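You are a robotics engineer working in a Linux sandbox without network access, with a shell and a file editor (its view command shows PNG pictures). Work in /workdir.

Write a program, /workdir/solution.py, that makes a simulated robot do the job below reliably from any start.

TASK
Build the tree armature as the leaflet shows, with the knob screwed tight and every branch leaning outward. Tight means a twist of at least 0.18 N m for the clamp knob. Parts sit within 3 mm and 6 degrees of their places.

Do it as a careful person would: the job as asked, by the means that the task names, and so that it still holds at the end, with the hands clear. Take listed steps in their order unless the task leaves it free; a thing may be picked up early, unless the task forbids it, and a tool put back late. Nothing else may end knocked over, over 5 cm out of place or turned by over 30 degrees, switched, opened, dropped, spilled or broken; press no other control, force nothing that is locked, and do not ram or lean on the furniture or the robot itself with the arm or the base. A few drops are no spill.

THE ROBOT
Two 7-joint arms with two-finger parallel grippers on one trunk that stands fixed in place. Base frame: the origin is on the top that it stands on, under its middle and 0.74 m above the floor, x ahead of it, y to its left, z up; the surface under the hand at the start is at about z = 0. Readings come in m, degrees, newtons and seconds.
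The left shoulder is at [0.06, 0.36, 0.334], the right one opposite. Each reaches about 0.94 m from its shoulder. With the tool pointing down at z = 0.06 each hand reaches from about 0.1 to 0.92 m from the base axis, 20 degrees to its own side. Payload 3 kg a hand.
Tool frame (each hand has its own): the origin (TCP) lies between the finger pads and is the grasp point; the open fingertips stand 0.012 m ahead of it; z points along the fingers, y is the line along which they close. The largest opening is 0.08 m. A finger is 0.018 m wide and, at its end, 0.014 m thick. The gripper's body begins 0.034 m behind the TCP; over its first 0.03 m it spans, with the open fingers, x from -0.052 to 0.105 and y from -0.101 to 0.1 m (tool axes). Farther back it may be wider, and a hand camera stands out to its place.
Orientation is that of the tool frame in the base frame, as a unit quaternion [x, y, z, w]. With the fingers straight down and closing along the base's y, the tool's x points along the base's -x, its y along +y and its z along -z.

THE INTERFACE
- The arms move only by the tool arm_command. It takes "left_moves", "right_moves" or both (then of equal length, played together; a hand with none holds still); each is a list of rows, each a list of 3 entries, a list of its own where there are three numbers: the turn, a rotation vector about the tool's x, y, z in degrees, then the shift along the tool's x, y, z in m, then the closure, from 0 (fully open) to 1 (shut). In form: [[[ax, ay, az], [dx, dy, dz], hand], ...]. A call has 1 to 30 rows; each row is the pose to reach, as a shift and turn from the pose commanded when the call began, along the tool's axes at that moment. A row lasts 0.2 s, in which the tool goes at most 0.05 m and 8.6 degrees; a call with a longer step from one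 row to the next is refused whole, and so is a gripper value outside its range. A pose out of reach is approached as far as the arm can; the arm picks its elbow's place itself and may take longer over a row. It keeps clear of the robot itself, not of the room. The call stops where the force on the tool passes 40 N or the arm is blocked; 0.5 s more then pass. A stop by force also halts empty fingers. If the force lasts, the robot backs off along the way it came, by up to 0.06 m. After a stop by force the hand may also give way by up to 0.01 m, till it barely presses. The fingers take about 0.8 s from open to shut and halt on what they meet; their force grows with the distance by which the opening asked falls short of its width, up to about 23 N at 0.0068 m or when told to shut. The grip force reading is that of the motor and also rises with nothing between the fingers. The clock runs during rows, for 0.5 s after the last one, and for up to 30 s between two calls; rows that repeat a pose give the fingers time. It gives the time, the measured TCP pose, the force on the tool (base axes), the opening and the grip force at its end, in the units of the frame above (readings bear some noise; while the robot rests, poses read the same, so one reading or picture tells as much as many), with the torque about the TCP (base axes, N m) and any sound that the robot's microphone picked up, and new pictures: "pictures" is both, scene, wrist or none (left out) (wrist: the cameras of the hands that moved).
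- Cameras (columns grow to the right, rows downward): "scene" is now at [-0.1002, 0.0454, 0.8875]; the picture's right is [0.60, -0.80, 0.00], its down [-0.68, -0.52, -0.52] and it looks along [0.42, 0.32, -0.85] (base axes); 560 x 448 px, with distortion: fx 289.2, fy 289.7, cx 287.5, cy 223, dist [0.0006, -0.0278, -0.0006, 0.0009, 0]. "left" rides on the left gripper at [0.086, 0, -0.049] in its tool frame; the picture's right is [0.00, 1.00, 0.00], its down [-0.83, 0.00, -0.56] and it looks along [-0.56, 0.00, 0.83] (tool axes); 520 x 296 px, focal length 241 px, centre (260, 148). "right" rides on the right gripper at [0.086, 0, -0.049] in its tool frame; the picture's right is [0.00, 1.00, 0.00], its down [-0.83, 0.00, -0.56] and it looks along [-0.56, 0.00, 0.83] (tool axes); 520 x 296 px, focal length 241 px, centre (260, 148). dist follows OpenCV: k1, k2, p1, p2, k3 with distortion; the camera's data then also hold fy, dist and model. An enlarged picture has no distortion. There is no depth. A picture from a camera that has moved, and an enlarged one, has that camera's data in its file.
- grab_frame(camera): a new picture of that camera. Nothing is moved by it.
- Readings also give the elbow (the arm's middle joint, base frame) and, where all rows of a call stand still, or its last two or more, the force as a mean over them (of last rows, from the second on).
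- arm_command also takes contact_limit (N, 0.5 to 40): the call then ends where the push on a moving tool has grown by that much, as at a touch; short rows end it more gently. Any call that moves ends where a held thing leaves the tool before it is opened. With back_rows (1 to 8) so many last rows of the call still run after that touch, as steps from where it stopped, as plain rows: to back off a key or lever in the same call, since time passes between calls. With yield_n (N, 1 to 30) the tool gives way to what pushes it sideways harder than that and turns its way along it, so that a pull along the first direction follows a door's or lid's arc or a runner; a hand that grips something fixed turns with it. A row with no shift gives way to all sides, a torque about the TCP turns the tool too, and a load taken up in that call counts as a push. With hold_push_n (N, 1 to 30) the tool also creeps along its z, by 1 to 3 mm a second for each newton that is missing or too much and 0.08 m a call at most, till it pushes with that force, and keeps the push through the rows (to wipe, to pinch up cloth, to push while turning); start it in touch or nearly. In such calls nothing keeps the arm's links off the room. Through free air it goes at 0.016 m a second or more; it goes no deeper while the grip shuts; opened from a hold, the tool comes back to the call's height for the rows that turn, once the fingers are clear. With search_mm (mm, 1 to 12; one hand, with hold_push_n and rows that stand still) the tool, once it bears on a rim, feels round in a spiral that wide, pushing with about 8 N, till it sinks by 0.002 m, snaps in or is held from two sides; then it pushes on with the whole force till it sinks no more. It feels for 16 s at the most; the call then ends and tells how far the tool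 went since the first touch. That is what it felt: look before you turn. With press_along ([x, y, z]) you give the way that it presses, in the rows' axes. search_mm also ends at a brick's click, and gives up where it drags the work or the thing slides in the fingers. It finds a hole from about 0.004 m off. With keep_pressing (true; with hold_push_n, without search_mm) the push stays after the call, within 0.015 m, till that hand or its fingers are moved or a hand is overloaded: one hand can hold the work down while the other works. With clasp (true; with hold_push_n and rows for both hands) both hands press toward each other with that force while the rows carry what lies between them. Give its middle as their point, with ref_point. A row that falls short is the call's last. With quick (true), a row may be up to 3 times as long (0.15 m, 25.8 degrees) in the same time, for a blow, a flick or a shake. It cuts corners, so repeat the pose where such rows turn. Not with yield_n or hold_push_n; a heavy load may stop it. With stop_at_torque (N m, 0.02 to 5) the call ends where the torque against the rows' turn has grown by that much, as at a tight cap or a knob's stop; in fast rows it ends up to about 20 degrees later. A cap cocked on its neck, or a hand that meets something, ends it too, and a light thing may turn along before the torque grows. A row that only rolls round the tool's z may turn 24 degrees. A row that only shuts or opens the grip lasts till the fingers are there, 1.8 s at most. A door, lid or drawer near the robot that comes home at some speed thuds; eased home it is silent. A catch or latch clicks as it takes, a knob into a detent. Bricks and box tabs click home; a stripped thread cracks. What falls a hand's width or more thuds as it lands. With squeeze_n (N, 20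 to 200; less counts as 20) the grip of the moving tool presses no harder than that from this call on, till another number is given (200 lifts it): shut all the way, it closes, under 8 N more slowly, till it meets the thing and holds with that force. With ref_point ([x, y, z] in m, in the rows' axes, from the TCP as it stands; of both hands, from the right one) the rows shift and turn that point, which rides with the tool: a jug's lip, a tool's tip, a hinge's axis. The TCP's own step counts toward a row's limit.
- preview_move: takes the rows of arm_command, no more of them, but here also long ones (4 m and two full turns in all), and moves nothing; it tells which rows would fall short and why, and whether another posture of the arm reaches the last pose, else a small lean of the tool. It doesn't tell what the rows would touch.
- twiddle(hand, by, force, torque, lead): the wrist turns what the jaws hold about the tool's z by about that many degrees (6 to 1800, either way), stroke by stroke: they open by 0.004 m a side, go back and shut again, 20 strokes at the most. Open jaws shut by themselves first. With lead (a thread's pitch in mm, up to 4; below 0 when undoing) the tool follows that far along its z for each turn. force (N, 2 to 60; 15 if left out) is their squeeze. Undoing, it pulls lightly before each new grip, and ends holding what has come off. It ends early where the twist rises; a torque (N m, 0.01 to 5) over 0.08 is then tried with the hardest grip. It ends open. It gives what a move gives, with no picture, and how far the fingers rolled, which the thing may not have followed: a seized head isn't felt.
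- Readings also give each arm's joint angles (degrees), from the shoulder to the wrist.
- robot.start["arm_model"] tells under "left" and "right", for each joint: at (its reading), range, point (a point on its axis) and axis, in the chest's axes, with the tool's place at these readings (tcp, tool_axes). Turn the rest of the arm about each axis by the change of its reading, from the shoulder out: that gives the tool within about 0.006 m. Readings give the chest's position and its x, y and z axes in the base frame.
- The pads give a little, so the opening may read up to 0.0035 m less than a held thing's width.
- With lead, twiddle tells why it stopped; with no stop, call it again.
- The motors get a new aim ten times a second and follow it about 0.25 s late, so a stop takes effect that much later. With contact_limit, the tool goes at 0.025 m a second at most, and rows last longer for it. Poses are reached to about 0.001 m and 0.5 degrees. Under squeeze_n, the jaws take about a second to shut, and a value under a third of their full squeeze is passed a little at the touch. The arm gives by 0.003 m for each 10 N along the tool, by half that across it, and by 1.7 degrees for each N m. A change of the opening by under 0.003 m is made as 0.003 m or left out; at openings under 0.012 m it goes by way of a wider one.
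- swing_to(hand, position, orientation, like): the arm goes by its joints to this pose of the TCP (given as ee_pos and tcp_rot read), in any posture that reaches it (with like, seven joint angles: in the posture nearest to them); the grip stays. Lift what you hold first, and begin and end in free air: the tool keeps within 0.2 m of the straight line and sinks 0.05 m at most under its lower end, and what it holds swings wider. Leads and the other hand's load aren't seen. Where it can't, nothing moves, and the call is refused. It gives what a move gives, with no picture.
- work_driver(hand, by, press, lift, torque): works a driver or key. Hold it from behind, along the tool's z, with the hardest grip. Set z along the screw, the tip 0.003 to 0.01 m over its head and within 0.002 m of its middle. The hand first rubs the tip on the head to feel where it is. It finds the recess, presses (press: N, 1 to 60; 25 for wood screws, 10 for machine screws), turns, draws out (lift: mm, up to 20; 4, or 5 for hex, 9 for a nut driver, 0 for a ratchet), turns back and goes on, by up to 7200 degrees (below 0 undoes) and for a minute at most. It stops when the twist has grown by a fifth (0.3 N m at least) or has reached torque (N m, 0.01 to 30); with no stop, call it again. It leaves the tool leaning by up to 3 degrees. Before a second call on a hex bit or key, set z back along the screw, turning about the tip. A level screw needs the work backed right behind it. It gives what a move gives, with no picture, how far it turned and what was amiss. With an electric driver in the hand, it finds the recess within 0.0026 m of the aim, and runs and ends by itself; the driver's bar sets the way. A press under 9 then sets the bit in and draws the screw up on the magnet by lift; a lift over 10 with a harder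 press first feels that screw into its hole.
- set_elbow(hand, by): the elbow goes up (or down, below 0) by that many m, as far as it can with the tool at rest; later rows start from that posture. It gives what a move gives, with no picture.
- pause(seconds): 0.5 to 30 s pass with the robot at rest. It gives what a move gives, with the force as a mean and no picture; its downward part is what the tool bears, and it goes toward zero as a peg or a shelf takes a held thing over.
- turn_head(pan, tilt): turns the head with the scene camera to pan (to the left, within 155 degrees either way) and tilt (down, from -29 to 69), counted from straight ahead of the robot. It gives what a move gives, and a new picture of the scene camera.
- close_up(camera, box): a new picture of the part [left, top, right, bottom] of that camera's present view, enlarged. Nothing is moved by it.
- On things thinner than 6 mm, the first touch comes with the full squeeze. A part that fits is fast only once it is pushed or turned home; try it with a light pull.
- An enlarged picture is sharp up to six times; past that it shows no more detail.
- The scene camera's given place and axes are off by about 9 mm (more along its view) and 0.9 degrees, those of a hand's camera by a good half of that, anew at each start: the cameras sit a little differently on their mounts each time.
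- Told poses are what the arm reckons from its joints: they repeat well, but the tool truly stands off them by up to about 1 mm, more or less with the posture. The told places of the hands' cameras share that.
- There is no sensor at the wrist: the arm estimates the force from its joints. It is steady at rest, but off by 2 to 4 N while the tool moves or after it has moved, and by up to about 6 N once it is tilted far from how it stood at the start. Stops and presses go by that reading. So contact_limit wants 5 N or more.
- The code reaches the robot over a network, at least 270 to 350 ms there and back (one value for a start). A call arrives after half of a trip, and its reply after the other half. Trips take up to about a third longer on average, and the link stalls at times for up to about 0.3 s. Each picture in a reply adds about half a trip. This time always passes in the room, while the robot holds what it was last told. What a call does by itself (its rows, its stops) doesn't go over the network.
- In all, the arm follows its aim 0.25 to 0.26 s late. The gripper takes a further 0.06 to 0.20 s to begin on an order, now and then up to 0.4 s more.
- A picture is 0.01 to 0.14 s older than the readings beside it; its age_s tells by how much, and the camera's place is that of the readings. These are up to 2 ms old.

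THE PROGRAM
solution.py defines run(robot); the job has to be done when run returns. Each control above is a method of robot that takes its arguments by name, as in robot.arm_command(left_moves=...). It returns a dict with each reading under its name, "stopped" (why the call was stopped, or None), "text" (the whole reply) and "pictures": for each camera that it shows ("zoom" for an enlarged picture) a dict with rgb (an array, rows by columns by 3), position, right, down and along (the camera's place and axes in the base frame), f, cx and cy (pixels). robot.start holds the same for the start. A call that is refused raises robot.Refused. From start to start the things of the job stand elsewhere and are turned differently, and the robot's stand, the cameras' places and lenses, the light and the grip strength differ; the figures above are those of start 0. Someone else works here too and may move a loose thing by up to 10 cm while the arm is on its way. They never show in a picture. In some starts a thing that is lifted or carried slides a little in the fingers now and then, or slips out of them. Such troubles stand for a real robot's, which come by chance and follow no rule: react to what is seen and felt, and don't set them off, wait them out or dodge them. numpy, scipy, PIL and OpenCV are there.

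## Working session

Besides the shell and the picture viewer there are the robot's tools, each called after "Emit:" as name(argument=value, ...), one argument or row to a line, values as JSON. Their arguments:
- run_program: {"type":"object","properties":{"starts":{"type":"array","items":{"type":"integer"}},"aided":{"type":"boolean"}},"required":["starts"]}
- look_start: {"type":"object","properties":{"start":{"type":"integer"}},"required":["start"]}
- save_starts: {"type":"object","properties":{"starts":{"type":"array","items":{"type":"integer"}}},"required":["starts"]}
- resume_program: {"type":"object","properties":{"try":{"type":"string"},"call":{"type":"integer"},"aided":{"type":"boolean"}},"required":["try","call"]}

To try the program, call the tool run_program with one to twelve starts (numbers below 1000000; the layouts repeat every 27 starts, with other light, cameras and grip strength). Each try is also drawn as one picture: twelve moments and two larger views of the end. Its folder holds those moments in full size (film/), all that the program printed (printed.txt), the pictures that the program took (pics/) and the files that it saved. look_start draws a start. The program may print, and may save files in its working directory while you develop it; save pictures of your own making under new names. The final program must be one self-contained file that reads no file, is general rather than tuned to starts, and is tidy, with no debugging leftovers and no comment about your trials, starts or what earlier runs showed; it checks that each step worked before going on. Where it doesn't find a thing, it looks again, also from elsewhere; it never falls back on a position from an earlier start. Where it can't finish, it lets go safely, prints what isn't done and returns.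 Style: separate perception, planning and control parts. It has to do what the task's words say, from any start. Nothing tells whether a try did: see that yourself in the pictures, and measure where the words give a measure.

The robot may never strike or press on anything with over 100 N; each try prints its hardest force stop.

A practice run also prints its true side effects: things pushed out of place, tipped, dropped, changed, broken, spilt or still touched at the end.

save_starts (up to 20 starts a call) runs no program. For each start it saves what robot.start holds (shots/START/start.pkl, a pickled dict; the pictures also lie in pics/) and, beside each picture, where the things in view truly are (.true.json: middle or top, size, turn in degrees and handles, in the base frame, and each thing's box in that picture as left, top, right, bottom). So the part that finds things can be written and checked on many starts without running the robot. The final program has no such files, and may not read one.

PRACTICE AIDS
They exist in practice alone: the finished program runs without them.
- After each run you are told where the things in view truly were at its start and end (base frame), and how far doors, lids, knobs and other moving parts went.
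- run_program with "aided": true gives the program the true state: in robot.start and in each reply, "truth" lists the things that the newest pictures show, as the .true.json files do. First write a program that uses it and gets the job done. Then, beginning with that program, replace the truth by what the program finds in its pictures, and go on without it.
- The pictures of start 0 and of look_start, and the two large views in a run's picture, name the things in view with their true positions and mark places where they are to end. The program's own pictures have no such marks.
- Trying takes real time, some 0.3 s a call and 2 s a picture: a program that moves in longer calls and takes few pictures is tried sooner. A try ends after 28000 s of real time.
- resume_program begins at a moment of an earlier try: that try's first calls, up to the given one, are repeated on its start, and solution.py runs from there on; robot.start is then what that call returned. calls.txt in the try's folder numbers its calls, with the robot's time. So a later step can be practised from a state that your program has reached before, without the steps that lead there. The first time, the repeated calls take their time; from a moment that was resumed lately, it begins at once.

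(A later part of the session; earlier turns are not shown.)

```bash
cd /workdir; cat src/f_job.py
```

```text
# ----------------------------------------------------------------------- job

STATIONS = [('right', 370, 40, -90), ('right', 370, 40, 180), ('right', 370, 40, 0),
            ('left', 400, 430, 90), ('left', 400, 430, 180), ('left', 400, 430, -90), ('left', 400, 430, 0)]
MORE_STATIONS = [('left', 330, 600, 90), ('left', 330, 600, 0), ('left', 450, 250, 180), ('left', 450, 250, 0),
                 ('right', 300, 100, 0), ('right', 300, -60, 180), ('right', 450, -60, 180)]
SIDES = (180, 60, 300, 0, 120, 240)
TRIES, TIME_LIMIT = 7, 3600
AIMING_OFFSETS = [(0, 0), (0, 0), (0, 1.7), (0, -1.7), (1.7, 0), (-1.7, 0), *rectangle(4.4, 4.4), (0, 3.5), (0, -3.5)]
THREAD_LEAD, KNOB_TORQUE, KNOB_HOME = 1.25, 0.3, 142


class Job:
    """Builds the armature step by step, and looks whether each step has worked."""

    def __init__(self, robot):
        self.link = Link(robot)
        self.hands = {side: Hand(self.link, side) for side in ('left', 'right')}
        self.scene = Scene()
        self.planner = Planner(self.scene, list(self.hands.values()))
        self.done, self.knob_is_tight = [], False

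    @property
    def is_late(self):
        return self.link.reading['clock'] > TIME_LIMIT

    # Getting about

    def swing(self, route):
        """Brings a hand up and over to a route's lookout, in small hops where a long one won't do."""
        def hop(pose, posture):
            return planner.can_swing(hand, hand.posture, posture) and hand.hop(pose, posture)

        hand, planner = route.hand, self.planner
        hand.glide(planner.lookout(hand, hand.pose, hand.posture, hand.hang), 130, 180)
        hand.raise_elbow()
        if hop(route.lookout, route.posture):
            return True
        for stone in planner.stepping_stones(hand, route.posture):
            hand.hop(hand.kinematics.forward(stone)[2][0], stone)
        return hop(route.lookout, route.posture)

    def follow(self, route):
        """Brings a hand to a route's hover, and tells whether the arm could do so and go on."""
        hand = route.hand
        if np.isinf(route.cost):
            return False
        try:
            near = hand.is_near(route.hover, angle=12) or self.swing(route)
            if near and hand.can_follow([route.hover, route.goal, route.hover, route.lookout]):
                hand.glide(route.hover)
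                return True
        except Blocked:
            self.planner.failed.append(route)
            raise
        self.planner.failed.append(route)
        return False

    def travel(self, route):
        """Follows a route with the other hand out of the way."""
        for hand, parking in self.planner.parking.items():
            if hand is not route.hand and not hand.is_near(parking.goal, 10, 10) and not self.follow(parking):
                raise Trouble(f'the {hand.side} hand does not get out of the way')
        return self.follow(route)

    def attempt(self, action, *arguments):
        """Repeats an action after a trouble, a few times at most."""
        for number in range(1, TRIES + 1):
            try:
                for hand in self.hands.values() if number > 1 else ():
                    hand.back_off()
                return action(*arguments)
            except Trouble as trouble:
                if number == TRIES or (number > 1 and self.is_late):
                    raise
                print(f'Trying again: {trouble}')

    # Looking

    def stations(self, places):
        for side, x, y, yaw in places:
            yield self.planner.station(self.hands[side], pointing_down(x, y, 320, yaw))

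    def survey(self):
        views = [route.hand.look() for route in self.stations(STATIONS) if self.travel(route)]
        self.scene.calibrate(views)
        self.search(views, MORE_STATIONS)
        self.planner.fence_in()

    def search(self, views=(), places=STATIONS + MORE_STATIONS):
        """Looks round where a thing was missed, then from one place after another, till none is missing."""
        views, missing = list(views), self.scene.missing
        nearby = (self.planner.overlooking(thing.missed_at[0][:3, 3], yaw)
                  for thing in missing() if thing.missed_at for yaw in SIDES)
        for route in itertools.chain(nearby, self.stations(places)) if missing() else ():
            if self.travel(route):
                views.append(route.hand.look())
                if len(views) < 7 or len(views) % 3 == 0:
                    self.scene.find(views, 0.7 if len(views) < 4 else 0.6)
            if not missing() or self.is_late:
                break
        self.scene.find(views, 0.5)
        if self.scene.leaflet in missing():
            self.scene.things.remove(self.scene.leaflet)
        if missing():
            raise Trouble('not found: ' + ', '.join(thing.name for thing in missing()))

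    def sight(self, hand, thing, focus=None):
        """Finds a thing exactly, from the one on the table upwards. Tells whether it was seen."""
        scene, root = self.scene, thing.root
        view = hand.look(root.corners)
        if scene.shows(view, root) and not scene.verify(view, root):
            root.lose()
            return False
        if thing is root:
            return True
        view = hand.look(thing.corners if focus is None else focus)
        if thing is not scene.post and thing.rides_on(scene.post):
            scene.verify(view, scene.post)
        return scene.verify(view, thing)

    def sight_load(self, hand):
        """Measures how the part sits in the fingers, and tells whether it was seen clearly."""
        return self.scene.refit(hand.look(hand.load.corners), hand.load, HELD_SLACK, hand.pose)

    # Handling parts

    def reach(self, part, onward=None, tilts=TILTS, rough=False):
        """Brings a hand down round a part, after a close look at it."""
        seen = False
        for _ in range(8):
            self.search()
            route = self.planner.picking(part, onward, tilts, rough=rough)
            if route is None:
                self.make_room(part, onward)
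            elif seen and route.hand.is_near(route.hover, 15):
                break
            seen = route is not None and self.travel(route)
            if seen:
                route.hand.set_jaws(route.grip.opening)
                if not self.sight(route.hand, part):
                    self.miss(part)
                seen = part.pose is not None
        else:
            raise Trouble(f'the {part.name} is not seen clearly')
        hand = route.hand
        if hand.asked_opening != route.grip.opening:
            hand.set_jaws(route.grip.opening)
        hand.glide(route.hover)
        hand.feel(route.goal)
        if not hand.is_near(route.goal, 4, 2):
            self.planner.failed.append(route)
            self.miss(part)
            raise Trouble(f'the fingers did not get round the {part.name}')
        return route

    def take(self, part, onward, rough=False):
        """Grips a part, and gives the hand that holds it."""
        route = self.reach(part, onward, rough=rough)
        if not route.hand.grasp(part, route.grip):
            self.planner.failed.append(route)
            part.lose()
            raise Trouble(f'the grip missed the {part.name}')
        return route.hand

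    def holds(self, part):
        return part.carrier in self.hands.values()

    def done_parts(self):
        return [step.part for step in self.done]

    def miss(self, part):
        """Has a part looked for anew, unless it is built in already."""
        if part not in self.done_parts():
            part.lose()

    def make_room(self, part, onward):
        """Moves a part that has no usable grip, or else a neighbour of it."""
        planner, loose = self.planner, part.carrier is None and part.kind is not BOARD
        step = planner.relaying(part, onward) if loose else None
        if loose and part in self.scene.branches:
            step = step or planner.shelving(part)
        if loose and part is self.scene.knob and lean(part.pose) > 135:
            step = step or planner.tipping(part)
        if loose and part not in self.scene.small_parts:
            step = step or planner.freeing(part)
        step = step or planner.clearing(part)
        if step is None or self.is_late:
            planner.failed.clear()
            self.miss(part)
            raise Trouble(f'the {part.name} is out of reach')
        if step.carrier is TABLE:
            self.set_down(step)
        else:
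            self.mount(step)

    def fetch(self, step):
        """Lifts a step's part, unless it is held already, and brings it over a seat."""
        part = step.part
        if not self.holds(part):
            self.empty_hands()
            hand = self.take(part, self.planner.carrying(step), step.rough)
            part.likely += step.landings()
            hand.glide(raised(hand.aim, HOVER))
        self.search()
        for _ in range(4):
            seat, route = self.planner.delivering(step)
            if self.travel(route):
                return route.hand, seat
        raise Trouble(f'there is no way for the {part.name} to its place')

    def set_down(self, step):
        hand, seat = self.fetch(step)
        hand.feel(step.pose(seat, step.release if step.rough else -2) @ inverse(step.part.local))
        hand.release(None, seat)
        if step.rough:
            step.part.lose()

    def empty_hands(self, rough=False):
        """Puts down what a hand still holds, neatly if the grip allows it."""
        for hand in self.hands.values():
            if hand.load:
                step = self.planner.setting_down(hand.load)
                if rough or self.planner.delivering(step)[1].cost > COST_LIMIT:
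                    hand.load.put(hand, hand.load.seat)
                    step = self.planner.setting_down(hand.load, rough=True)
                self.set_down(step)

    def insert(self, hand, step, seat, offset):
        """Lowers the held part onto its seat, and tells whether it went on.

        Where it stops on the rim, that height tells its distance from the camera better than a picture,
        or how far it has slid down the fingers.
        """
        def tool(height):
            return step.pose(seat, height) @ shift(*offset) @ inverse(part.local)

        part = step.part
        hand.glide(tool(step.hover))
        hand.feel(tool(step.release or -4))
        height = difference(step.pose(seat, 0), part.pose)[2]
        if height < step.release + min(9, step.entry - 1):
            return True
        error = step.entry - 1 - height
        way = unit(part.pose[:3, 3] - (hand.pose @ hand.camera.mount)[:3, 3]) if error > -8 else hand.pose[:3, 2]
        if -30 < error < 8 and abs(error) > 1.5 and way[2] < -0.5:
            part.pose = frame(way / way[2] * error) @ part.pose
        hand.glide(raised(hand.pose, max(step.hover - height, 20)))
        return False

    # The steps

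    def place_board(self):
        """Drags the board to where both hands can work over it."""
        board = self.scene.board
        self.empty_hands()
        for _ in range(8):
            self.search()
            drag = self.planner.dragging()
            if drag is None:
                return
            lane, offset, in_the_way = drag
            if in_the_way:
                self.set_down(self.planner.setting_down(in_the_way[0], lane))
                continue
            start = board.pose
            hand = self.take(board, functools.partial(self.planner.pushing, offset=offset))
            if distance(start, board.pose) < 8:
                hand.feel(frame(offset) @ hand.aim, 25)
            hand.release(None, board.pose)
            self.sight(hand, board)

    def mount(self, step):
        """Puts a step's part in its seat, and makes sure that it is there."""
        part = step.part
        for offset in AIMING_OFFSETS:
            self.search()
            if not self.holds(part) and step.is_done():
                part.hand_to(step.carrier)
                return
            if self.holds(part) and self.planner.delivering(step)[1].cost > COST_LIMIT:
                self.empty_hands()
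            hand, seat = self.fetch(step)
            mouth = [(x, y, z) for x, y in rectangle(50, 50) for z in (-30, 5)]
            self.sight(hand, step.carrier, apply(step.pose(seat, step.entry), mouth))
            if step.carrier.pose is None:
                continue
            seen = self.sight_load(hand)
            if self.insert(hand, step, seat, offset):
                hand.release(step.carrier, seat)
                if not (self.sight(hand, part) and step.is_done()):
                    part.lose()
            elif not seen:
                self.empty_hands(rough=True)
        self.empty_hands()
        part.lose()
        raise Trouble(f'the {part.name} does not go on')

    def tighten(self):
        """Screws the knob down till the twist rises, and looks whether it is home."""
        knob = self.scene.knob
        hand = self.reach(knob, tilts=(0,)).hand
        height = hand.pose[2, 3]
        stiff = any(hand.screw(600, THREAD_LEAD, KNOB_TORQUE) for _ in range(10))
        reckoned = max(KNOB_HOME, knob.local[2, 3] + hand.pose[2, 3] - height)
        knob.put(knob.carrier, shift(z=KNOB_HOME if stiff else reckoned))
        hand.glide(raised(hand.pose, HOVER))
        self.sight(hand, knob)
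        if not stiff or knob.local[2, 3] > KNOB_HOME + 3:
            raise Trouble('the knob is not tight')
        self.knob_is_tight = True

    def complete(self, step):
        if step not in self.done:
            self.attempt(self.mount, step)
            self.done.append(step)

    def add_branches(self, steps):
        """Mounts branches. One that gives trouble gets a second turn after the others."""
        for step in 2 * steps:
            try:
                self.scene.put_off.discard(step.part)
                self.complete(step)
            except Trouble as trouble:
                print(f'Leaving a branch for now: {trouble}')
                self.scene.put_off.add(step.part)

    def inspect(self):
        """Looks at the branches from all sides. One that is not seen in its place no longer counts as done."""
        scene = self.scene
        doubtful = [step for step in self.done if step.part in scene.branches]
        self.empty_hands()
        for yaw in SIDES:
            self.search()
            route = self.planner.overlooking(scene.board.middle, yaw)
            if doubtful and self.travel(route) and self.sight(route.hand, scene.post):
                view = route.hand.look(np.vstack([step.part.corners for step in doubtful]))
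                doubtful = [step for step in doubtful if not (scene.verify(view, step.part) and step.is_done())]
        for step in doubtful:
            self.done.remove(step)
            step.part.lose()

    def build(self):
        scene = self.scene
        self.attempt(self.survey)
        self.attempt(self.place_board)
        for step in trunk_steps(scene):
            self.complete(step)
        self.attempt(self.tighten)
        long_steps = branch_steps(scene.long_branches, scene.lower_hub, 43)
        short_steps = branch_steps(scene.short_branches, scene.upper_hub, 26)
        for _ in range(3):
            self.add_branches(long_steps)
            self.add_branches(short_steps)
            self.attempt(self.inspect)
            if not self.left_to_do() or self.is_late:
                break

    def withdraw(self):
        """Lets go of everything, and takes both hands clear."""
        self.scene.things = self.scene.known()
        self.empty_hands()
        for hand, parking in self.planner.parking.items():
            hand.back_off()
            self.follow(parking)

    def left_to_do(self):
        scene = self.scene
        parts = [scene.post, *scene.small_parts, *scene.branches]
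        tasks = [f'fit the {part.name}' for part in parts if part not in self.done_parts()]
        return tasks + ['tighten the knob'] * (not self.knob_is_tight)


def run(robot):
    job = Job(robot)
    for phase in (job.build, lambda: job.attempt(job.withdraw)):
        try:
            phase()
        except Trouble as trouble:
            print(f'Giving up: {trouble}')
    print('Not done: ' + ', '.join(job.left_to_do()) if job.left_to_do() else 'The armature is built.')
```

```bash
cd /workdir; sed -n 280,405p src/c_perception.py
```

```text
            maps.append(np.where(mask, blurred, blurred.mean()))
        for reach in reaches:
            parent, one, other = steps[random.integers(len(steps), size=(3, 600))]
            children = parent + 0.4 * (one - other) + reach * FALLEN_SLACK * random.normal(size=parent.shape)
            steps = np.vstack([steps, children])
            poses = frame(middle) @ nudge(steps) @ frame(-middle) @ guess
            scores = sum(edge_scores(view, edges, shape, poses) for view, edges in zip(views, maps))
            steps = steps[np.argsort(-scores)[:40]]
    return poses[scores.argmax()]


def free_fits(views, kind, guess, others):
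    """Fits of a part that may lie in any way: near a guess, all round it, and flat on the table.

    A short branch has the same outline from either end, so its wire has to tell which is which.
    """
    def merit(view):
        return len(visible_samples(view, shape, guess, others)[0]) * view.scale(apply(guess, shape.middle))

    def polish(pose, slack):
        match = fit(views, shape, pose, slack, others, frame(apply(pose, shape.middle)))
        if kind is SHORT_BRANCH:
            ways = match.pose, match.pose @ END_FOR_END
            match.pose = min(ways, key=lambda way: sum(winding(view, way, others) for view in views))
        return match

    shape = kind.shape
    views = sorted(views, key=merit)[-4:]
    matches = [polish(pose, FALLEN_SLACK / 6) for pose in (guess, explore(views, shape, guess, others))]
    flat = kind.settled(matches[-1].pose, 12)
    return matches + ([] if flat is None else [polish(flat, ON_TABLE)])


def adjust(sightings, things):
    """Refines the cameras' mounts and the poses of things on the table, all together.

    A sighting is a view, a thing and its match in that view.
    """
    cameras = list(dict.fromkeys(view.camera for view, _, _ in sightings))
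    unknowns = cameras + list(dict.fromkeys(thing for _, thing, _ in sightings))
    slack = np.concatenate([(5, 5, 5, 0.6, 0.6, 0.6) if u in cameras else 20 * ON_TABLE + 0.01 for u in unknowns])
    total = np.zeros(len(slack))
    seen = [inverse(view.pose) @ match.pose for view, _, match in sightings]
    samples = [visible_samples(view, thing.shape, match.pose, [t for t in things if t is not thing])
               for view, thing, match in sightings]
    for spread in (None, None, 2.0, 1.5, 1.2, 1.0, 1.0):
        normal, right = np.diag(slack ** -2), -total / slack ** 2
        for (view, thing, _), local, points in zip(sightings, seen, samples):
            if spread is None:
                pixels, normals, motion = linearise(view, thing.pose, points, thing.pose)
                offsets = ((view.project(apply(view.pose @ local, points[0])) - pixels) * normals).sum(1) / 3
                rows = np.einsum('ni,nij->nj', normals, motion) / 3
            else:
                rows, offsets, _ = edge_equations(view, thing.pose, points, thing.pose, spread)
            eye = inverse(thing.pose) @ view.pose
            carry = 100 * np.array([difference(np.eye(4), eye @ nudge(-e / 100) @ inverse(eye)) for e in np.eye(6)]).T
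            rows = np.hstack([rows @ carry, rows])
            at = np.concatenate([6 * unknowns.index(u) + np.arange(6) for u in (view.camera, thing)])
            normal[np.ix_(at, at)] += rows.T @ rows
            right[at] += rows.T @ offsets
        step = np.linalg.solve(normal, right)
        total += step
        for unknown, change in zip(unknowns, step.reshape(-1, 6)):
            if unknown in cameras:
                unknown.mount = unknown.mount @ nudge(change)
            else:
                unknown.pose = unknown.pose @ nudge(change)


def top_view(views, colour, height, others):
    """A map of the table: which share of the views show the colour at that height."""
    points = np.dstack([MAP_X, MAP_Y, np.full(MAP_X.shape, height)])
    weights = np.array([view.weight(points, others) for view in views])
    return (weights * [view.sample(view.colour(colour), points) for view in views]).sum(0) / (weights.sum(0) + 0.02)


def peaks(found, count, least, apart):
    """The best of rows (score, x, y, yaw) that lie apart, as scores and poses."""
    poses = []
    while len(poses) < count and len(found) and found[:, 0].max() > least:
        score, x, y, yaw = found[found[:, 0].argmax()]
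        poses.append((score, shift(x, y) @ turn(Z, yaw)))
        found = found[np.hypot(found[:, 1] - x, found[:, 2] - y) > apart]
    return poses


def spot(views, kind, others, count):
    """The likeliest poses of a kind of thing on the table, by its coloured pattern."""
    points = np.vstack([kind.inside, kind.outside])
    weights = np.r_[[1 / len(kind.inside)] * len(kind.inside), [-1 / len(kind.outside)] * len(kind.outside)]
    heights, layer = np.unique(points[:, 2].round(), return_inverse=True)
    maps = np.array([top_view(views, kind.colour, height, others) for height in heights])
    size = np.linalg.norm(points[:, :2], axis=1).max()
    stride = 1 + int(size / 70)
    cells = stride * np.argwhere(maps[layer[0], ::stride, ::stride] > 0.3)
    found = []
    for yaw in np.arange(0, kind.symmetry, min(15, 500 / size)):
        offsets = np.round(apply(turn(Z, yaw), points)[:, 1::-1] / MAP_CELL).astype(int)
        at = np.clip((cells - offsets[0])[:, None] + offsets, 0, np.array(MAP_X.shape) - 1)
        scores = maps[layer, at[..., 0], at[..., 1]] @ weights
        found.append(np.c_[scores, (cells - offsets[0])[:, ::-1] * MAP_CELL + (MAP_X[0, 0], MAP_Y[0, 0]),
                           np.full(len(cells), yaw)])
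    return peaks(np.vstack(found), count, 0.25, 0.7 * size)


def outline_maps(views, height, others):
    """Maps of the edges on the table at a height, twice as fine as the colour maps."""
    xs, ys = (cv2.resize(grid.astype(np.float32), None, fx=2, fy=2) for grid in (MAP_X, MAP_Y))
    points = np.dstack([xs, ys, np.full(xs.shape, height)])
    weights = [cv2.erode(view.weight(points, others), np.ones((3, 3))) for view in views]
    maps = sum(edge_maps(view.sample(view.image, points)) * weight for view, weight in zip(views, weights))
    return np.array([cv2.GaussianBlur(m, (0, 0), 0.8) for m in maps / (sum(weights) + 0.05)], np.float32)


def spot_outline(views, shape, rest, near, others):
    """The likeliest poses of a shape that lies in a given way, by its edges from above."""
    rest = shift(*-apply(rest, shape.middle)[:2]) @ rest
    samples = shape.samples[shape.shown_to(apply(inverse(rest), 2000 * Z))]
    samples = samples[::1 + len(samples) // 80]
    margin = int(2 * shape.radius / MAP_CELL) + 2
    maps = outline_maps(views, np.median(apply(rest, samples[:, 0])[:, 2]), others)
    maps, (rows, columns) = np.pad(maps, [(0, 0), (margin, margin), (margin, margin)]), MAP_X.shape
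    yaws, scores = np.arange(0, 360, 5), []
    for yaw in yaws:
        pose = turn(Z, yaw) @ rest
        cells = np.round(2 * apply(pose, samples[:, 0])[:, :2] / MAP_CELL + 0.5).astype(int) + margin
```

```bash
cd /workdir; cat src/e_control.py; cat dev/mk.sh; cat dev/logwrap.py; cat dev/tr.sh; cat dev/ed.py
```

```text
# ------------------------------------------------------------------- control

class Trouble(Exception):
    """Something didn't go as planned."""


class Blocked(Trouble):
    """An arm has met something, or the end of its reach."""


class Link:
    """The connection to the robot, with its latest readings. A refusal is told like a stop."""

    REFUSED = 'the call was refused'

    def __init__(self, robot):
        self.robot, self.reading = robot, robot.start

    def call(self, control, **arguments):
        try:
            reply = getattr(self.robot, control)(**arguments)
        except self.robot.Refused:
            reply = dict(self.robot.pause(seconds=0.5), stopped=self.REFUSED)
        if 'left_ee_pos' in reply:
            self.reading = reply
        return reply


class Hand:
    """One arm with its gripper and camera. `aim` is the pose that it was last told to reach."""

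    def __init__(self, link, side):
        self.link, self.side = link, side
        self.kinematics = Kinematics(link.reading, side)
        self.camera = Camera(link.reading['pictures'][side], self.pose)
        self.aim, self.asked_opening = self.pose, 80
        self.load, self.load_width = None, 0

    @property
    def pose(self):
        position, rotation = (self.link.reading[self.side + name] for name in ('_ee_pos', '_tcp_rot'))
        return frame(1000 * np.array(position), Rotation.from_quat(rotation).as_matrix())

    @property
    def opening(self):
        return 1000 * self.link.reading[self.side + '_grip_width']

    @property
    def posture(self):
        return np.array(self.link.reading[self.side + '_joint angles'])

    @property
    def hang(self):
        """How far the load hangs below the fingers."""
        return self.pose[2, 3] - self.load.corners[:, 2].min() if self.load else 0

    def is_near(self, pose, reach=60, angle=35):
        away = difference(self.pose, pose)
        return np.linalg.norm(away[:3]) < reach and np.linalg.norm(away[3:]) < angle

    def order(self, control, goal, **arguments):
        """Calls a control that is to end at a goal, and gives the reason if it was stopped."""
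        stopped = self.link.call(control, **arguments).get('stopped')
        self.aim = goal if not stopped and self.is_near(goal, 3.5, 2) else self.pose
        if self.load and self.opening < self.load_width - 4:
            part, self.load = self.load, None
            part.lose()
            raise Trouble(f'the {part.name} has slipped out of the {self.side} hand')
        return stopped

    def rows(self, path):
        steps = [difference(self.aim, pose) for pose in path]
        rows = [[step[3:].tolist(), (step[:3] / 1000).tolist(), 1 - self.asked_opening / 80] for step in steps]
        return {self.side + '_moves': rows}

    def can_follow(self, path):
        return 'fall short' not in self.link.call('preview_move', **self.rows(path))['text']

    def play(self, path, **options):
        return self.order('arm_command', path[-1], **self.rows(path), **options)

    def line(self, goal, stride):
        move = difference(self.aim, goal)
        count = int(max(np.linalg.norm(move[:3]) / stride, np.linalg.norm(move[3:]) / 7)) + 1
        return list(between(self.aim, goal, np.linspace(0, 1, min(count, 28) + 1)[1:]))

    def glide(self, goal, reach=5, angle=3):
        """Goes straight through free air, and comes to rest near the goal."""
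        stopped = self.play(self.line(goal, 35) + [goal] * 2)
        if stopped or not self.is_near(goal, reach, angle):
            raise Blocked(f'the {self.side} hand did not get through: {stopped or "out of reach"}')

    def feel(self, goal, force=8):
        """Goes slowly, till it is there or meets something."""
        return self.play(self.line(goal, 5) + [goal], contact_limit=force)

    def hop(self, goal, posture):
        """Goes by the joints, and tells whether it could."""
        stopped = self.order('swing_to', goal, hand=self.side, position=(goal[:3, 3] / 1000).tolist(),
                             orientation=Rotation.from_matrix(goal[:3, :3]).as_quat().tolist(), like=posture.tolist())
        if stopped not in (None, Link.REFUSED):
            raise Blocked(f'the {self.side} arm did not get through: {stopped}')
        return not stopped

    def raise_elbow(self):
        if abs(self.posture[2]) > 30:
            self.order('set_elbow', self.aim, hand=self.side, by=0.3)

    def set_jaws(self, opening):
        self.asked_opening = float(min(opening, 80))
        self.play([self.aim] * 3)

    def grasp(self, part, grip):
        """Shuts the jaws, and tells whether they have met something of the part's width."""
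        self.set_jaws(0)
        if not -4.5 < self.opening - grip.width < 2.5 + grip.spread:
            return False
        part.missed_at, part.likely, part.views = [], [part.pose], []
        part.hand_to(self)
        self.load, self.load_width = part, min(self.opening, grip.width)
        return True

    def release(self, carrier, seat):
        """Leaves the load in a seat, and draws the fingers back and up."""
        part, self.load = self.load, None
        part.put(carrier, seat)
        self.set_jaws(opening_for(self.opening + 1))
        if lean(self.aim) < 145:
            self.glide(self.aim @ shift(z=-20))
        self.glide(raised(self.aim, HOVER))

    def back_off(self):
        """Frees empty fingers of whatever they have shut on, and rises from among the things."""
        if not self.load and self.asked_opening == 0:
            self.set_jaws(self.opening + 15)
        if self.pose[2, 3] < TRAVEL_HEIGHT - 50:
            self.glide(raised(self.pose, HOVER), HOVER, 30)

    def screw(self, degrees, lead, torque):
        """Turns what is between the jaws clockwise, and tells whether it reached the torque."""
        stopped = self.order('twiddle', self.aim, hand=self.side, by=degrees, lead=lead, torque=torque)
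        self.aim, self.asked_opening = self.pose, self.opening
        return 'torque asked' in (stopped or '')

    def look(self, points=None):
        """Takes a picture without distortion, enlarged round the points if any are given."""
        reply = self.link.call('close_up', camera=self.side, box=self.camera.box(self.pose, points))
        if 'zoom' not in reply.get('pictures', ()):
            raise Trouble(f'the {self.side} camera gave no picture')
        return View(reply['pictures']['zoom'], self.camera, self.pose, self.opening)
#!/bin/bash
cd /workdir
cat src/a_geometry.py src/b_models.py src/c_perception.py src/c2_scene.py src/d1_kinematics.py src/d2_planner.py $(ls src/e_*.py src/f_*.py 2>/dev/null) > tmp/k.py
if [ "$1" = dev ]; then cat tmp/k.py dev/logwrap.py > solution.py; fi
if [ "$1" = final ]; then cp tmp/k.py solution.py; fi


# ---- development wrapper (not part of the final program)
import pickle as _pickle, traceback as _tb, time as _time
np.set_printoptions(precision=1, suppress=True, linewidth=200)
class _Log:
    def __init__(s, robot):
        s._r = robot; s.start = robot.start; s.Refused = robot.Refused; s._f = open('log.pkl', 'wb'); s._t = open('trace.txt', 'w'); s.n = -1; s.clock = 0; s._w('start', {}, robot.start)
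    def say(s, *a): print('%d %.0fs' % (s.n, s.clock), *a, file=s._t, flush=True)
    def _w(s, name, kw, r):
        if name != 'fit': s.n += 1
        if isinstance(r, dict):
            s.clock = r.get('clock', s.clock)
            r = dict(r); r['pictures'] = {k: dict(p, rgb=cv2.imencode('.png', p['rgb'], [cv2.IMWRITE_PNG_COMPRESSION, 1])[1]) for k, p in (r.get('pictures') or {}).items()}
        _pickle.dump((name, kw, r), s._f); s._f.flush()
    def __getattr__(s, name):
        def call(**kw):
            try: r = getattr(s._r, name)(**kw)
            except s.Refused as e:
                s._w(name, kw, str(e)); s.say('REFUSED', name, e); raise
            s._w(name, kw, r)
            if r.get('stopped') and not kw.get('contact_limit'): s.say('STOPPED', name, r['stopped'][:150])
            if name == 'set_elbow': s.say('  elbow', np.array(r[kw['hand'] + '_joint angles']))
            if 'fall short' in r['text']: s.say('  preview', r['text'][:200])
            for line in r['text'].split('\n'):
                if any(w in line for w in ('thud', 'click', 'crack', 'sound', 'leant')): s.say('SOUND', line[:120])
            return r
        return call
def _hook(cls, name, after):
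    f = getattr(cls, name)
    def g(*a, **k):
        try: r = f(*a, **k)
        except Trouble as e:
            if not getattr(e, 'told', 0): _L.say('TROUBLE', name, e); e.told = 1
            raise
        after(r, *a, **k); return r
    setattr(cls, name, g)
def _state(h): r = h.link.reading; return 'at %s F %s w %.1f' % (h.pose[:3, 3], np.array(r[h.side + '_contact_force']), h.opening)
def _install():
    fit0 = fit; last = []
    def fit1(*a, **k): m = fit0(*a, **k); last.append(m); return m
    globals()['fit'] = fit1
    refit0 = Scene.refit
    def refit1(s, view, thing, slack, pivot=None, whole=False):
        before = thing.pose; snap = [t.pose for t in s.things]; last.clear()
        ok = refit0(s, view, thing, slack, pivot, whole); m = max(last, key=lambda m: m.support); p = before if pivot is None else pivot
        _L._w('fit', dict(n=view.n, mount=view.camera.mount, white=view.camera.white, tool=view.tool, opening=view.opening, poses=snap, thing=s.things.index(thing), slack=slack, pivot=pivot, whole=whole,
                          members=[i for i, t in enumerate(s.things) if (t.rides_on(thing) if whole else t is thing)], result=m.pose, support=m.support, held=isinstance(thing.carrier, Hand)), None)
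        _L.say('  fit', 'held' if isinstance(thing.carrier, Hand) else '', thing.name, '%.2f/%d' % (m.support, m.count), difference(p, m.pose @ inverse(before) @ p), 'at', m.pose[:3, 3], '' if ok else 'FAILED'); return ok
    Scene.refit = refit1
    def looked(v, h, *a, **k): v.n = _L.n; v.opening = h.opening
    _hook(Hand, 'look', looked)
    _hook(Hand, 'glide', lambda r, h, g, *a, **k: np.abs(difference(h.pose, g)).max() > 0.6 and _L.say('  glide err', difference(g, h.pose)))
    _hook(Hand, 'feel', lambda r, h, g, *a, **k: _L.say('  feel err', difference(g, h.pose), _state(h), (r or '')[:60]))
    _hook(Hand, 'hop', lambda r, h, g, q: np.abs(q - h.link.reading[h.side + '_joint angles']).max() > 12 and _L.say('  swing', q, h.link.reading[h.side + '_joint angles']))
    _hook(Hand, 'screw', lambda r, h, *a, **k: _L.say('  screw', r, _state(h), h.link.reading['stopped']))
    _hook(Job, 'reach', lambda r, j, p, *a, **k: _L.say('REACH', p.name, r.hand.side, 'tilt %.0f yaw %.0f cost %.1f' % (180 - lean(r.goal), heading(r.goal), r.cost), np.array(r.hand.link.reading[r.hand.side + '_joint angles'])))
    _hook(Hand, 'grasp', lambda r, h, *a: _L.say('  grip', r, _state(h), h.link.reading[h.side + '_gripper_force']))
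    _hook(Job, 'insert', lambda r, j, h, st, seat, *a: _L.say('INSERT', st.part.name, r, a, 'tilt %.0f' % (180 - lean(h.pose)), difference(st.pose(seat, st.release), st.part.pose)))
    _hook(Hand, 'order', lambda *a, **k: None)
    _hook(Job, 'take', lambda *a, **k: None)
    _hook(Job, 'search', lambda r, j, *a, **k: None)
    _hook(Job, 'tighten', lambda r, j: _L.say('TIGHT', j.scene.knob.local[:3, 3]))
    _hook(Job, 'make_room', lambda r, j, p, *a: _L.say('MADE ROOM', p.name))
    _hook(Job, 'follow', lambda r, j, ro: r or _L.say('NOWAY', ro.hand.side, ro.cost, ro.goal is not None and ro.goal[:3, 3]))
    _hook(Job, 'mount', lambda r, j, st: _L.say('MOUNTED', st.part.name, 'wall %.0f' % (_time.time() - _T0)))
    _hook(Scene, 'find', lambda r, s, v, *a: v and _L.say('FIND', [(t.name[:9], t.pose[:2, 3].round()) for t in dict.fromkeys(x[1] for x in r) if t.pose is not None], 'missing', [t.name for t in s.missing()]))
    recover0 = Scene.recover
    def recover1(s, views, part, least):
        snap = [t.pose for t in s.things]; last.clear(); t0 = _time.time(); recover0(s, views, part, least)
        _L._w('fit', dict(n=-1, recover=_L.n, views=[(v.n, v.camera.mount, v.camera.white, v.tool, v.opening) for v in views], poses=snap, thing=s.things.index(part), likely=part.likely, missed=part.missed_at, result=part.pose, least=least), None)
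        top = sorted(last, key=lambda m: -m.support)[:4]
        _L.say('RECOVER', part.name, len(views), part.pose is not None and '%s lean %.0f' % (part.middle, lean(part.pose)), ['%.2f/%d %s' % (m.support, m.count, apply(m.pose, part.shape.middle).round()) for m in top], '%.0fs' % (_time.time() - t0))
    Scene.recover = recover1
    def drop(h, when):
        key = (h.load.name, when) if h.load else None
        if key in _DROPS:
            _DROPS.remove(key); _L.say('INJECTED DROP', key, h.load.middle)
            for c in (1 - min(h.opening + 25, 80) / 80, 1): h.link.call('arm_command', **{h.side + '_moves': [[[0, 0, 0], [0, 0, 0], c]] * 3})
            h.play([h.aim])
    swing0, load0 = Job.swing, Job.sight_load
    def swing1(j, ro):
        r = swing0(j, ro); h = ro.hand; drop(h, 'arrive')
        if h.load and (h.load.name, 'gap') in _DROPS and np.linalg.norm((h.pose - j.scene.board.pose)[:2, 3]) < 130:
            if (h.load.name, 'skip') in _DROPS: _DROPS.remove((h.load.name, 'skip')); return r
            L = j.scene.leaflet.pose; u = np.clip(apply(inverse(L), j.scene.board.middle)[0], -150, 150)
            at = apply(L, (u + _RNG.uniform(-30, 30), -96.5 + 5, 0)); goal = frame((at - h.load.middle) * (1, 1, 0)) @ h.aim
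            if h.can_follow([goal]): h.glide(goal)
            drop(h, 'gap')
        return r
    _hook(Hand, 'raise_elbow', lambda r, h: drop(h, 'high'))
    _hook(Planner, 'can_swing', lambda r, p, h, *q: r or _L.say('  no direct swing' if len(q) == 2 else '  NO STONES', h.side, h.posture, q[-1], p.overstep(h, np.linspace(h.posture, q[-1], 10))))
    def load1(j, h): drop(h, 'hover'); return load0(j, h)
    Job.swing, Job.sight_load = swing1, load1
    glide0 = Hand.glide
    def glide1(h, g, *a):
        lifting = h.load is not None and getattr(h, 'fresh', 0); h.fresh = 0
        if lifting and (h.load.name, 'low') in _DROPS: glide0(h, raised(h.aim, 40)); drop(h, 'low')
        r = glide0(h, g, *a)
        if lifting and (h.load.name, 'side') in _DROPS:
            a = _RNG.uniform(0, 6.3); glide0(h, shift(9 * np.cos(a), 9 * np.sin(a), _RNG.uniform(-30, 20)) @ h.aim @ turn(Y, _RNG.uniform(-8, 8))); drop(h, 'side')
        if lifting: drop(h, 'lift')
        return r
    Hand.glide = glide1
    _hook(Hand, 'grasp', lambda r, h, *a: setattr(h, 'fresh', r))
    _hook(Job, 'set_down', lambda r, j, st: _L.say('SET DOWN', st.part.name, st.part.pose is not None and st.part.middle))
    _hook(Scene, 'verify', lambda r, s, v, t: t.views and _L.say('  verified', t.name, r, t.middle, 'lean %.0f' % lean(t.pose)))
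_PLANS = {}
_DROPS = []
_RANDOM = []
_run = run
def run(robot):
    global _L, _T0, _RNG
    _T0 = _time.time(); _L = _Log(robot); _install()
    _DROPS.extend(_PLANS.get(int(round(abs(sum(robot.start['right_ee_pos']) + 2 * sum(robot.start['left_ee_pos'])) * 200)), []))
    _RNG = _rng = np.random.default_rng(int(abs(sum(robot.start['right_ee_pos']) + 2 * sum(robot.start['left_ee_pos'])) * 1e4))
    if _RANDOM:
        _b = str(_rng.choice(['long branch', 'long branch', 'short branch']))
        _DROPS.extend([(_b, 'gap')] + [(_b, 'skip')] * int(_rng.integers(4 if 'long' in _b else 2)))
        _DROPS.extend([('knob', 'high')] * 3 if _rng.random() < 0.6 else [(str(_rng.choice(['knob', 'spacer', 'small ring', 'two-way hub'])), 'gap')])
    _L.say('PLAN', _DROPS)
    try: _run(_L)
    except Exception: _L.say(_tb.format_exc()); print(_tb.format_exc()[-100:])
    print('clock %.0f wall %.0f calls %d' % (_L.clock, _time.time() - _T0, _L.n))
#!/bin/bash
# tr.sh run from to [width]
awk -v a=$2 -v b=$3 '$1>=a && $1<=b' /workdir/runs/$1/trace.txt | grep -v "glide err\|FIND\|  swing\|  elbow" | sed 's/stopped in row \([0-9]*\) ([a-z]* hand): the force on the tool changed.*/touch \1/' | cut -c1-${4:-170}
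def sub(p,a,b):
    p='/workdir/src/'+p+'.py'; s=open(p).read(); assert s.count(a)==1,(p,a,s.count(a)); open(p,'w').write(s.replace(a,b))
def between(p,a,z,b):
    p='/workdir/src/'+p+'.py'; s=open(p).read(); assert s.count(a)==1,(p,a,s.count(a)); i=s.index(a); j=s.index(z,i+1) if z else len(s); open(p,'w').write(s[:i]+b+s[j:])
```

```bash
cd /workdir; python3 - <<E
from PIL import Image
names=['084','286','298','346']
ims=[Image.open(f'runs/027_start24/pics/{n}_zoom.png').convert('RGB') for n in names]
print([i.size for i in ims])
W,H=780,444
S=Image.new('RGB',(2*W,2*H))
import numpy as np
for i,im in enumerate(ims):
    a=np.array(im.resize((W,H),Image.LANCZOS))/255.
    S.paste(Image.fromarray((a**0.6*255).astype('uint8')),((i%2)*W,(i//2)*H))
S.save('tmp/s24c.png')
E
cat runs/027_start24/pics/286_zoom.json; echo; cat dev/t_tip.py; cat dev/t_knob.py; cat dev/recset.py
```

```text
[(520, 296), (520, 296), (520, 296), (520, 296)]
{"position": [0.1588, 0.6181, 0.1695], "right": [-0.811, 0.5851, -0.0101], "down": [0.5488, 0.7666, 0.3334], "along": [0.2029, 0.2649, -0.9427], "f": 468.0, "cx": 246.4, "cy": 109.2, "age_s": 0.038}
from t_lie import *
def go(n,pose):
    sc,part,pl,s,c=case(n); part.pose=pose
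    for i in range(4):
        t0=time.time(); r=pl.picking(part,pl.carrying(s))
        if r: print(n,' direct',tell(pl,r,s),'%.0fs'%(time.time()-t0),flush=True); break
        t1=time.time(); x=pl.relaying(part,pl.carrying(s)); t2=time.time(); what='relay'
        if not x and lean(part.pose)>135: x=pl.tipping(part); what='tip'
        if not x: print(n,' FAIL'); break
        r=pl.picking(part,pl.carrying(x),rough=x.rough)
        if not r: x=pl.relaying(part,pl.carrying(x)); r=pl.picking(part,pl.carrying(x)); what+='-relay'
        seat,_=pl.placing(r.hand,r.grip,x); print(n,what,tell(pl,r,x),seat[:3,3],'lean %.0f'%lean(seat),'%.0f %.0f %.0fs'%(t1-t0,t2-t1,time.time()-t2),flush=True)
        part.pose=part.kind.resting(seat)
if sys.argv[1]=='a': go('025_start164_271',shift(514,189,15)@turn(Z,-176)@turn(Y,90)@shift(z=-10)); go('025_start164_271',shift(514,189,20)@turn(Y,180))
else: go('025_start162_328',shift(302,386,20)@turn(Y,180))
from recset import *
for n in sys.argv[1:]:
    sc,part,V,close,c,T=load(n); got=[]; ff=Scene.weigh
    def ff1(*a): m=ff(*a); got.append(m); return m
    Scene.weigh=ff1; t0=time.time(); sc.recover(V[:3],part,-9); Scene.weigh=ff
    best={}
    for w,p in got:
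        m=apply(p,part.shape.middle); key=(int(round(lean(p)/90)),np.linalg.norm(m-part.middle)<15); best[key]=max(best.get(key,0),round(w,2))
    out='%s mid %s lean %.0f truth %s tilt %s %s'%(n,part.middle,lean(part.pose),c,T.get('tilt'),{('%d%s'%(90*a,'' if b else 'far')):float(v) for (a,b),v in sorted(best.items())})
    if close: ok=sc.verify(close,part); out+=' close %s %s lean %.0f'%(ok,part.middle,lean(part.pose))
    print(out,'%.0fs'%(time.time()-t0),flush=True)
from fits import *
import pickle
def build(runs):
    for run in runs:
        name=os.path.basename(run); C,F=read(name); groups={}
        for f in F:
            if f['n']==-1: groups[f['views'][0][0],f['thing']]=f
        for (n0,ti),f in groups.items():
            nm=NAMES[ti]; pics={v[0]:C[v[0]][2]['pictures']['zoom'] for v in f['views']}
            close=[g for g in F if g['n']>f['recover'] and g['thing']==ti and not g['held']][:1]
            if close and close[0]['n']<f['recover']+16: g=close[0]; f['close']=(g['n'],g['mount'],g['white'],g['tool'],g['opening']); pics[g['n']]=C[g['n']][2]['pictures']['zoom']
            T=[t for v in f['views'] for t in C[v[0]][2].get('truth') or [] if all(w in t['name'] for w in nm.split())]
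            T=list({str(t):t for t in T}.values())
            pickle.dump((f,pics,T),open(f'/workdir/tmp/rec/{name}_{n0}.pkl','wb'))
def load(name):
    f,pics,T=pickle.load(open(f'/workdir/tmp/rec/{name}.pkl','rb'))
    mk=lambda v:view_of({v[0]:(0,0,{'pictures':{'zoom':pics[v[0]]}})},dict(n=v[0],mount=v[1],white=v[2],tool=v[3],opening=v[4]))
    sc=Scene()
    for t,p in zip(sc.things,f['poses']): t.carrier=None; t.local=p
    part=sc.things[f['thing']]; part.likely,part.missed_at=f['likely'],f['missed']
    key=lambda x:1000*np.array(x.get('centre',x.get('middle')))
    same=[t for t in sc.known() if t.kind is part.kind]
    T=[t for t in T if all(np.linalg.norm(key(t)-o.middle)>12 for o in same)]
    return sc,part,[mk(v) for v in f['views']],'close' in f and mk(f['close']),(key(T[-1]) if T else np.zeros(3)),T[-1] if T else {}
def names(pat='*'): return sorted(os.path.basename(p)[:-4] for p in glob.glob(f'/workdir/tmp/rec/{pat}.pkl'))
if __name__=='__main__':
    os.makedirs('/workdir/tmp/rec',exist_ok=True); build(sorted(glob.glob('/workdir/runs/'+sys.argv[1]+'_*')))
    for n in names(sys.argv[1]+'*'):
        sc,part,V,close,c,T=load(n); print(n,part.name,len(V),bool(close),c,T.get('tilt'),T.get('foot_top_z'),'from',part.missed_at[0][:3,3].round())
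```

View /workdir/tmp/s24c.png

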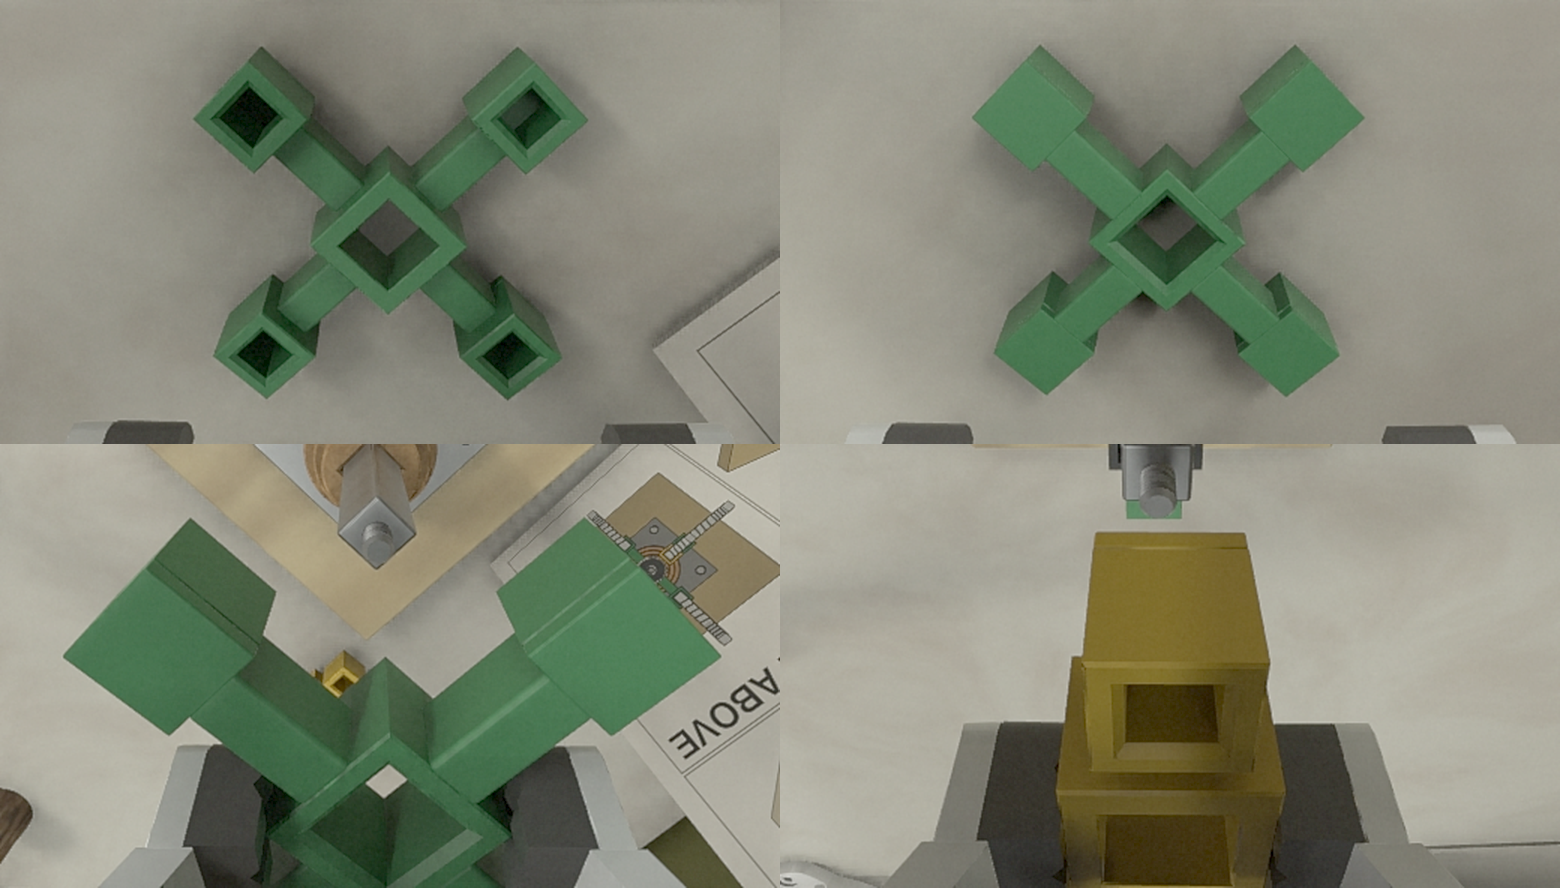

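```bash
cd /workdir/dev; cat t_lie.py; cat fits.py; cat t_rec.py; ls ../tmp/rec | wc -l
```

```text
from recset import *
import k,time,pickle
class Lk:
    def __init__(s,st): s.reading=st
def case(n):
    sc,part,V,close,c,T=load(n); run=n.rsplit('_',1)[0]
    st=pickle.load(open(f'/workdir/runs/{run}/log.pkl','rb'))[2]
    st['pictures']=pickle.load(open('/workdir/shots/3/start.pkl','rb'))['pictures']
    hands=[Hand(Lk(st),h) for h in ('left','right')]
    res=pickle.load(open(f'/workdir/tmp/rec/{n}.pkl','rb'))[0]['result']
    if res is None: sc.recover(V[:5],part,0.4)
    else: part.pose=res; part.likely=[res]
    if part.pose is None: return None
    part.pose=part.kind.settled(part.pose) if part.kind.settled(part.pose) is not None else part.pose
    for b in sc.branches:
        if b is not part and b.pose is not None:
            hub=sc.lower_hub if b in sc.long_branches else sc.upper_hub
            if b.pose[2,3]>80: b.hand_to(hub)
            elif lean(b.pose)<8: b.hand_to(sc.holder)
    pl=Planner(sc,hands); pl.fence_in()
    for s in [*trunk_steps(sc),*branch_steps(sc.long_branches,sc.lower_hub,43),*branch_steps(sc.short_branches,sc.upper_hub,26)]:
        if s.part is part: return sc,part,pl,s,c
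def tell(pl,r,s):
    if not r: return None
    seat,ro=pl.placing(r.hand,r.grip,s)
    return '%s tilt %.0f z %.0f cost %.1f+%.1f+%.1f to %.0f (tilt %.0f)'%(r.hand.side[0],180-lean(r.goal),r.grip.pose[2,3],r.grip.cost,r.cost,ro.cost,heading(s.pose(seat,0)),180-lean(ro.goal))
if __name__=='__main__':
  for n in sys.argv[1:]:
    x=case(n)
    if x is None: print(n,'not found'); continue
    sc,part,pl,s,c=x; t0=time.time(); r=pl.picking(part,pl.carrying(s)); out='direct %s'%tell(pl,r,s)
    if r is None:
        x=pl.relaying(part,pl.carrying(s)); out='relay %s'%(x and x.seats[0][:2,3])
        if not x and part in sc.branches: x=pl.shelving(part); out='shelve %s'%(x and tell(pl,pl.picking(part,pl.carrying(x)),x))
        if not x: x=pl.freeing(part); out='free %s'%(x and tell(pl,pl.picking(part,pl.carrying(x),rough=True),x))
        if not x: x=pl.clearing(part); out='clear %s'%(x and x.part.name)
    print(n[9:],part.name[:5],part.middle.round(),'err %.0f'%np.linalg.norm(part.middle-c),'up %.1f'%part.pose[2,1],out,'%.0fs'%(time.time()-t0),flush=True)
import sys,time,pickle,os; sys.path.insert(0,'/workdir/dev'); sys.path.insert(0,'/workdir/tmp')
import cv2,glob,numpy as np
import k,draw
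from k import *
np.set_printoptions(precision=1,suppress=True,linewidth=200)
def read(run):
    run=sorted(glob.glob(f'/workdir/runs/{run}'))[0]; C=[]; F=[]
    with open(run+'/log.pkl','rb') as f:
        while True:
            try: n,kw,r=pickle.load(f)
            except (EOFError,pickle.UnpicklingError): break
            if n=='fit': F.append(kw)
            else: C.append((n,kw,r))
    return C,F
class Cam: pass
def view_of(C,f):
    p=dict(C[f['n']][2]['pictures']['zoom']); p['rgb']=cv2.imdecode(p['rgb'],1); c=Cam(); c.mount,c.white=f['mount'],f['white']
    return View(p,c,f['tool'],f['opening'])
def setup(f):
    sc=Scene()
    for t,p in zip(sc.things,f['poses']): t.carrier=None; t.local=p
    t=sc.things[f['thing']]; mem=[sc.things[i] for i in f['members']]; shape=Shape()
    for m in mem: shape.join(m.shape,inverse(t.pose)@m.pose)
    return sc,t,shape,sc.known(*mem)
NAMES=[t.name for t in Scene().things]
def show(C,f,pose=None,s=1.3,txt=''):
    v=view_of(C,f); sc,t,shape,others=setup(f); im=draw.base(v,s); draw.dots(im,k,v,shape,f['result'] if pose is None else pose,others,s)
    cv2.putText(im,f"{f['n']} {t.name} {f['support']:.2f} {txt}",(4,16),0,0.55,(255,0,0),2); return im
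def truth_of(C,n,name):
    return [t for t in C[n][2].get('truth') or [] if name.split()[0] in t['name'] and name.split()[-1] in t['name']]
if __name__=='__main__':
    ims=[]
    for a in sys.argv[1:]:
        run,*ns=a.split(':'); C,F=read(run)
        for n in ns:
            n,_,nm=n.partition('/'); ims+=[show(C,f) for f in F if f['n']==int(n) and nm in NAMES[f['thing']]][-1:]
    draw.grid(ims,2)
from recset import *
ff=Scene.weigh; got=[]
def ff1(*a): m=ff(*a); got.append(m); return m
Scene.weigh=ff1; ims=[]
for n in [n for a in sys.argv[1:] for n in names(a)]:
    sc,part,V,close,c,T=load(n); V=V[:int(os.environ.get('NV',3))]; t0=time.time(); got.clear(); sc.recover(V,part,-9); found=part.pose
    R=[(w,np.linalg.norm(apply(p,part.shape.middle)-c),p) for w,p in got]
    b=[r for r in R if r[2] is found][0]; good=max([r[0] for r in R if r[1]<6],default=0); bad=max([r[0] for r in R if r[1]>15],default=0)
    out='%s %-12s %d: %.2f err %.0f | good %.2f bad %.2f'%(n[4:],part.name,len(V),*b[:2],good,bad)
    if close: ok=sc.verify(close,part); z=part.corners[:,2]; out+=' | close %d err %.0f dz %.0f %.0f'%(ok,np.linalg.norm(part.middle-c),z.min()-1000*T['foot_top_z'][0],z.max()-1000*T['foot_top_z'][1])
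    print(out,'%.0fs'%(time.time()-t0),'' if b[1]<5 else '<<<',flush=True)
    if os.environ.get('DRAW'):
        for v in V[:3]:
            im=draw.base(v,2.5); draw.dots(im,k,v,part.shape,found,sc.known(part),2.5); u=(v.project(c)*2.5).astype(int); ims.append(cv2.getRectSubPix(im,(440,340),(int(u[0]),int(u[1]))))
if ims: draw.grid(ims,3)
306
```

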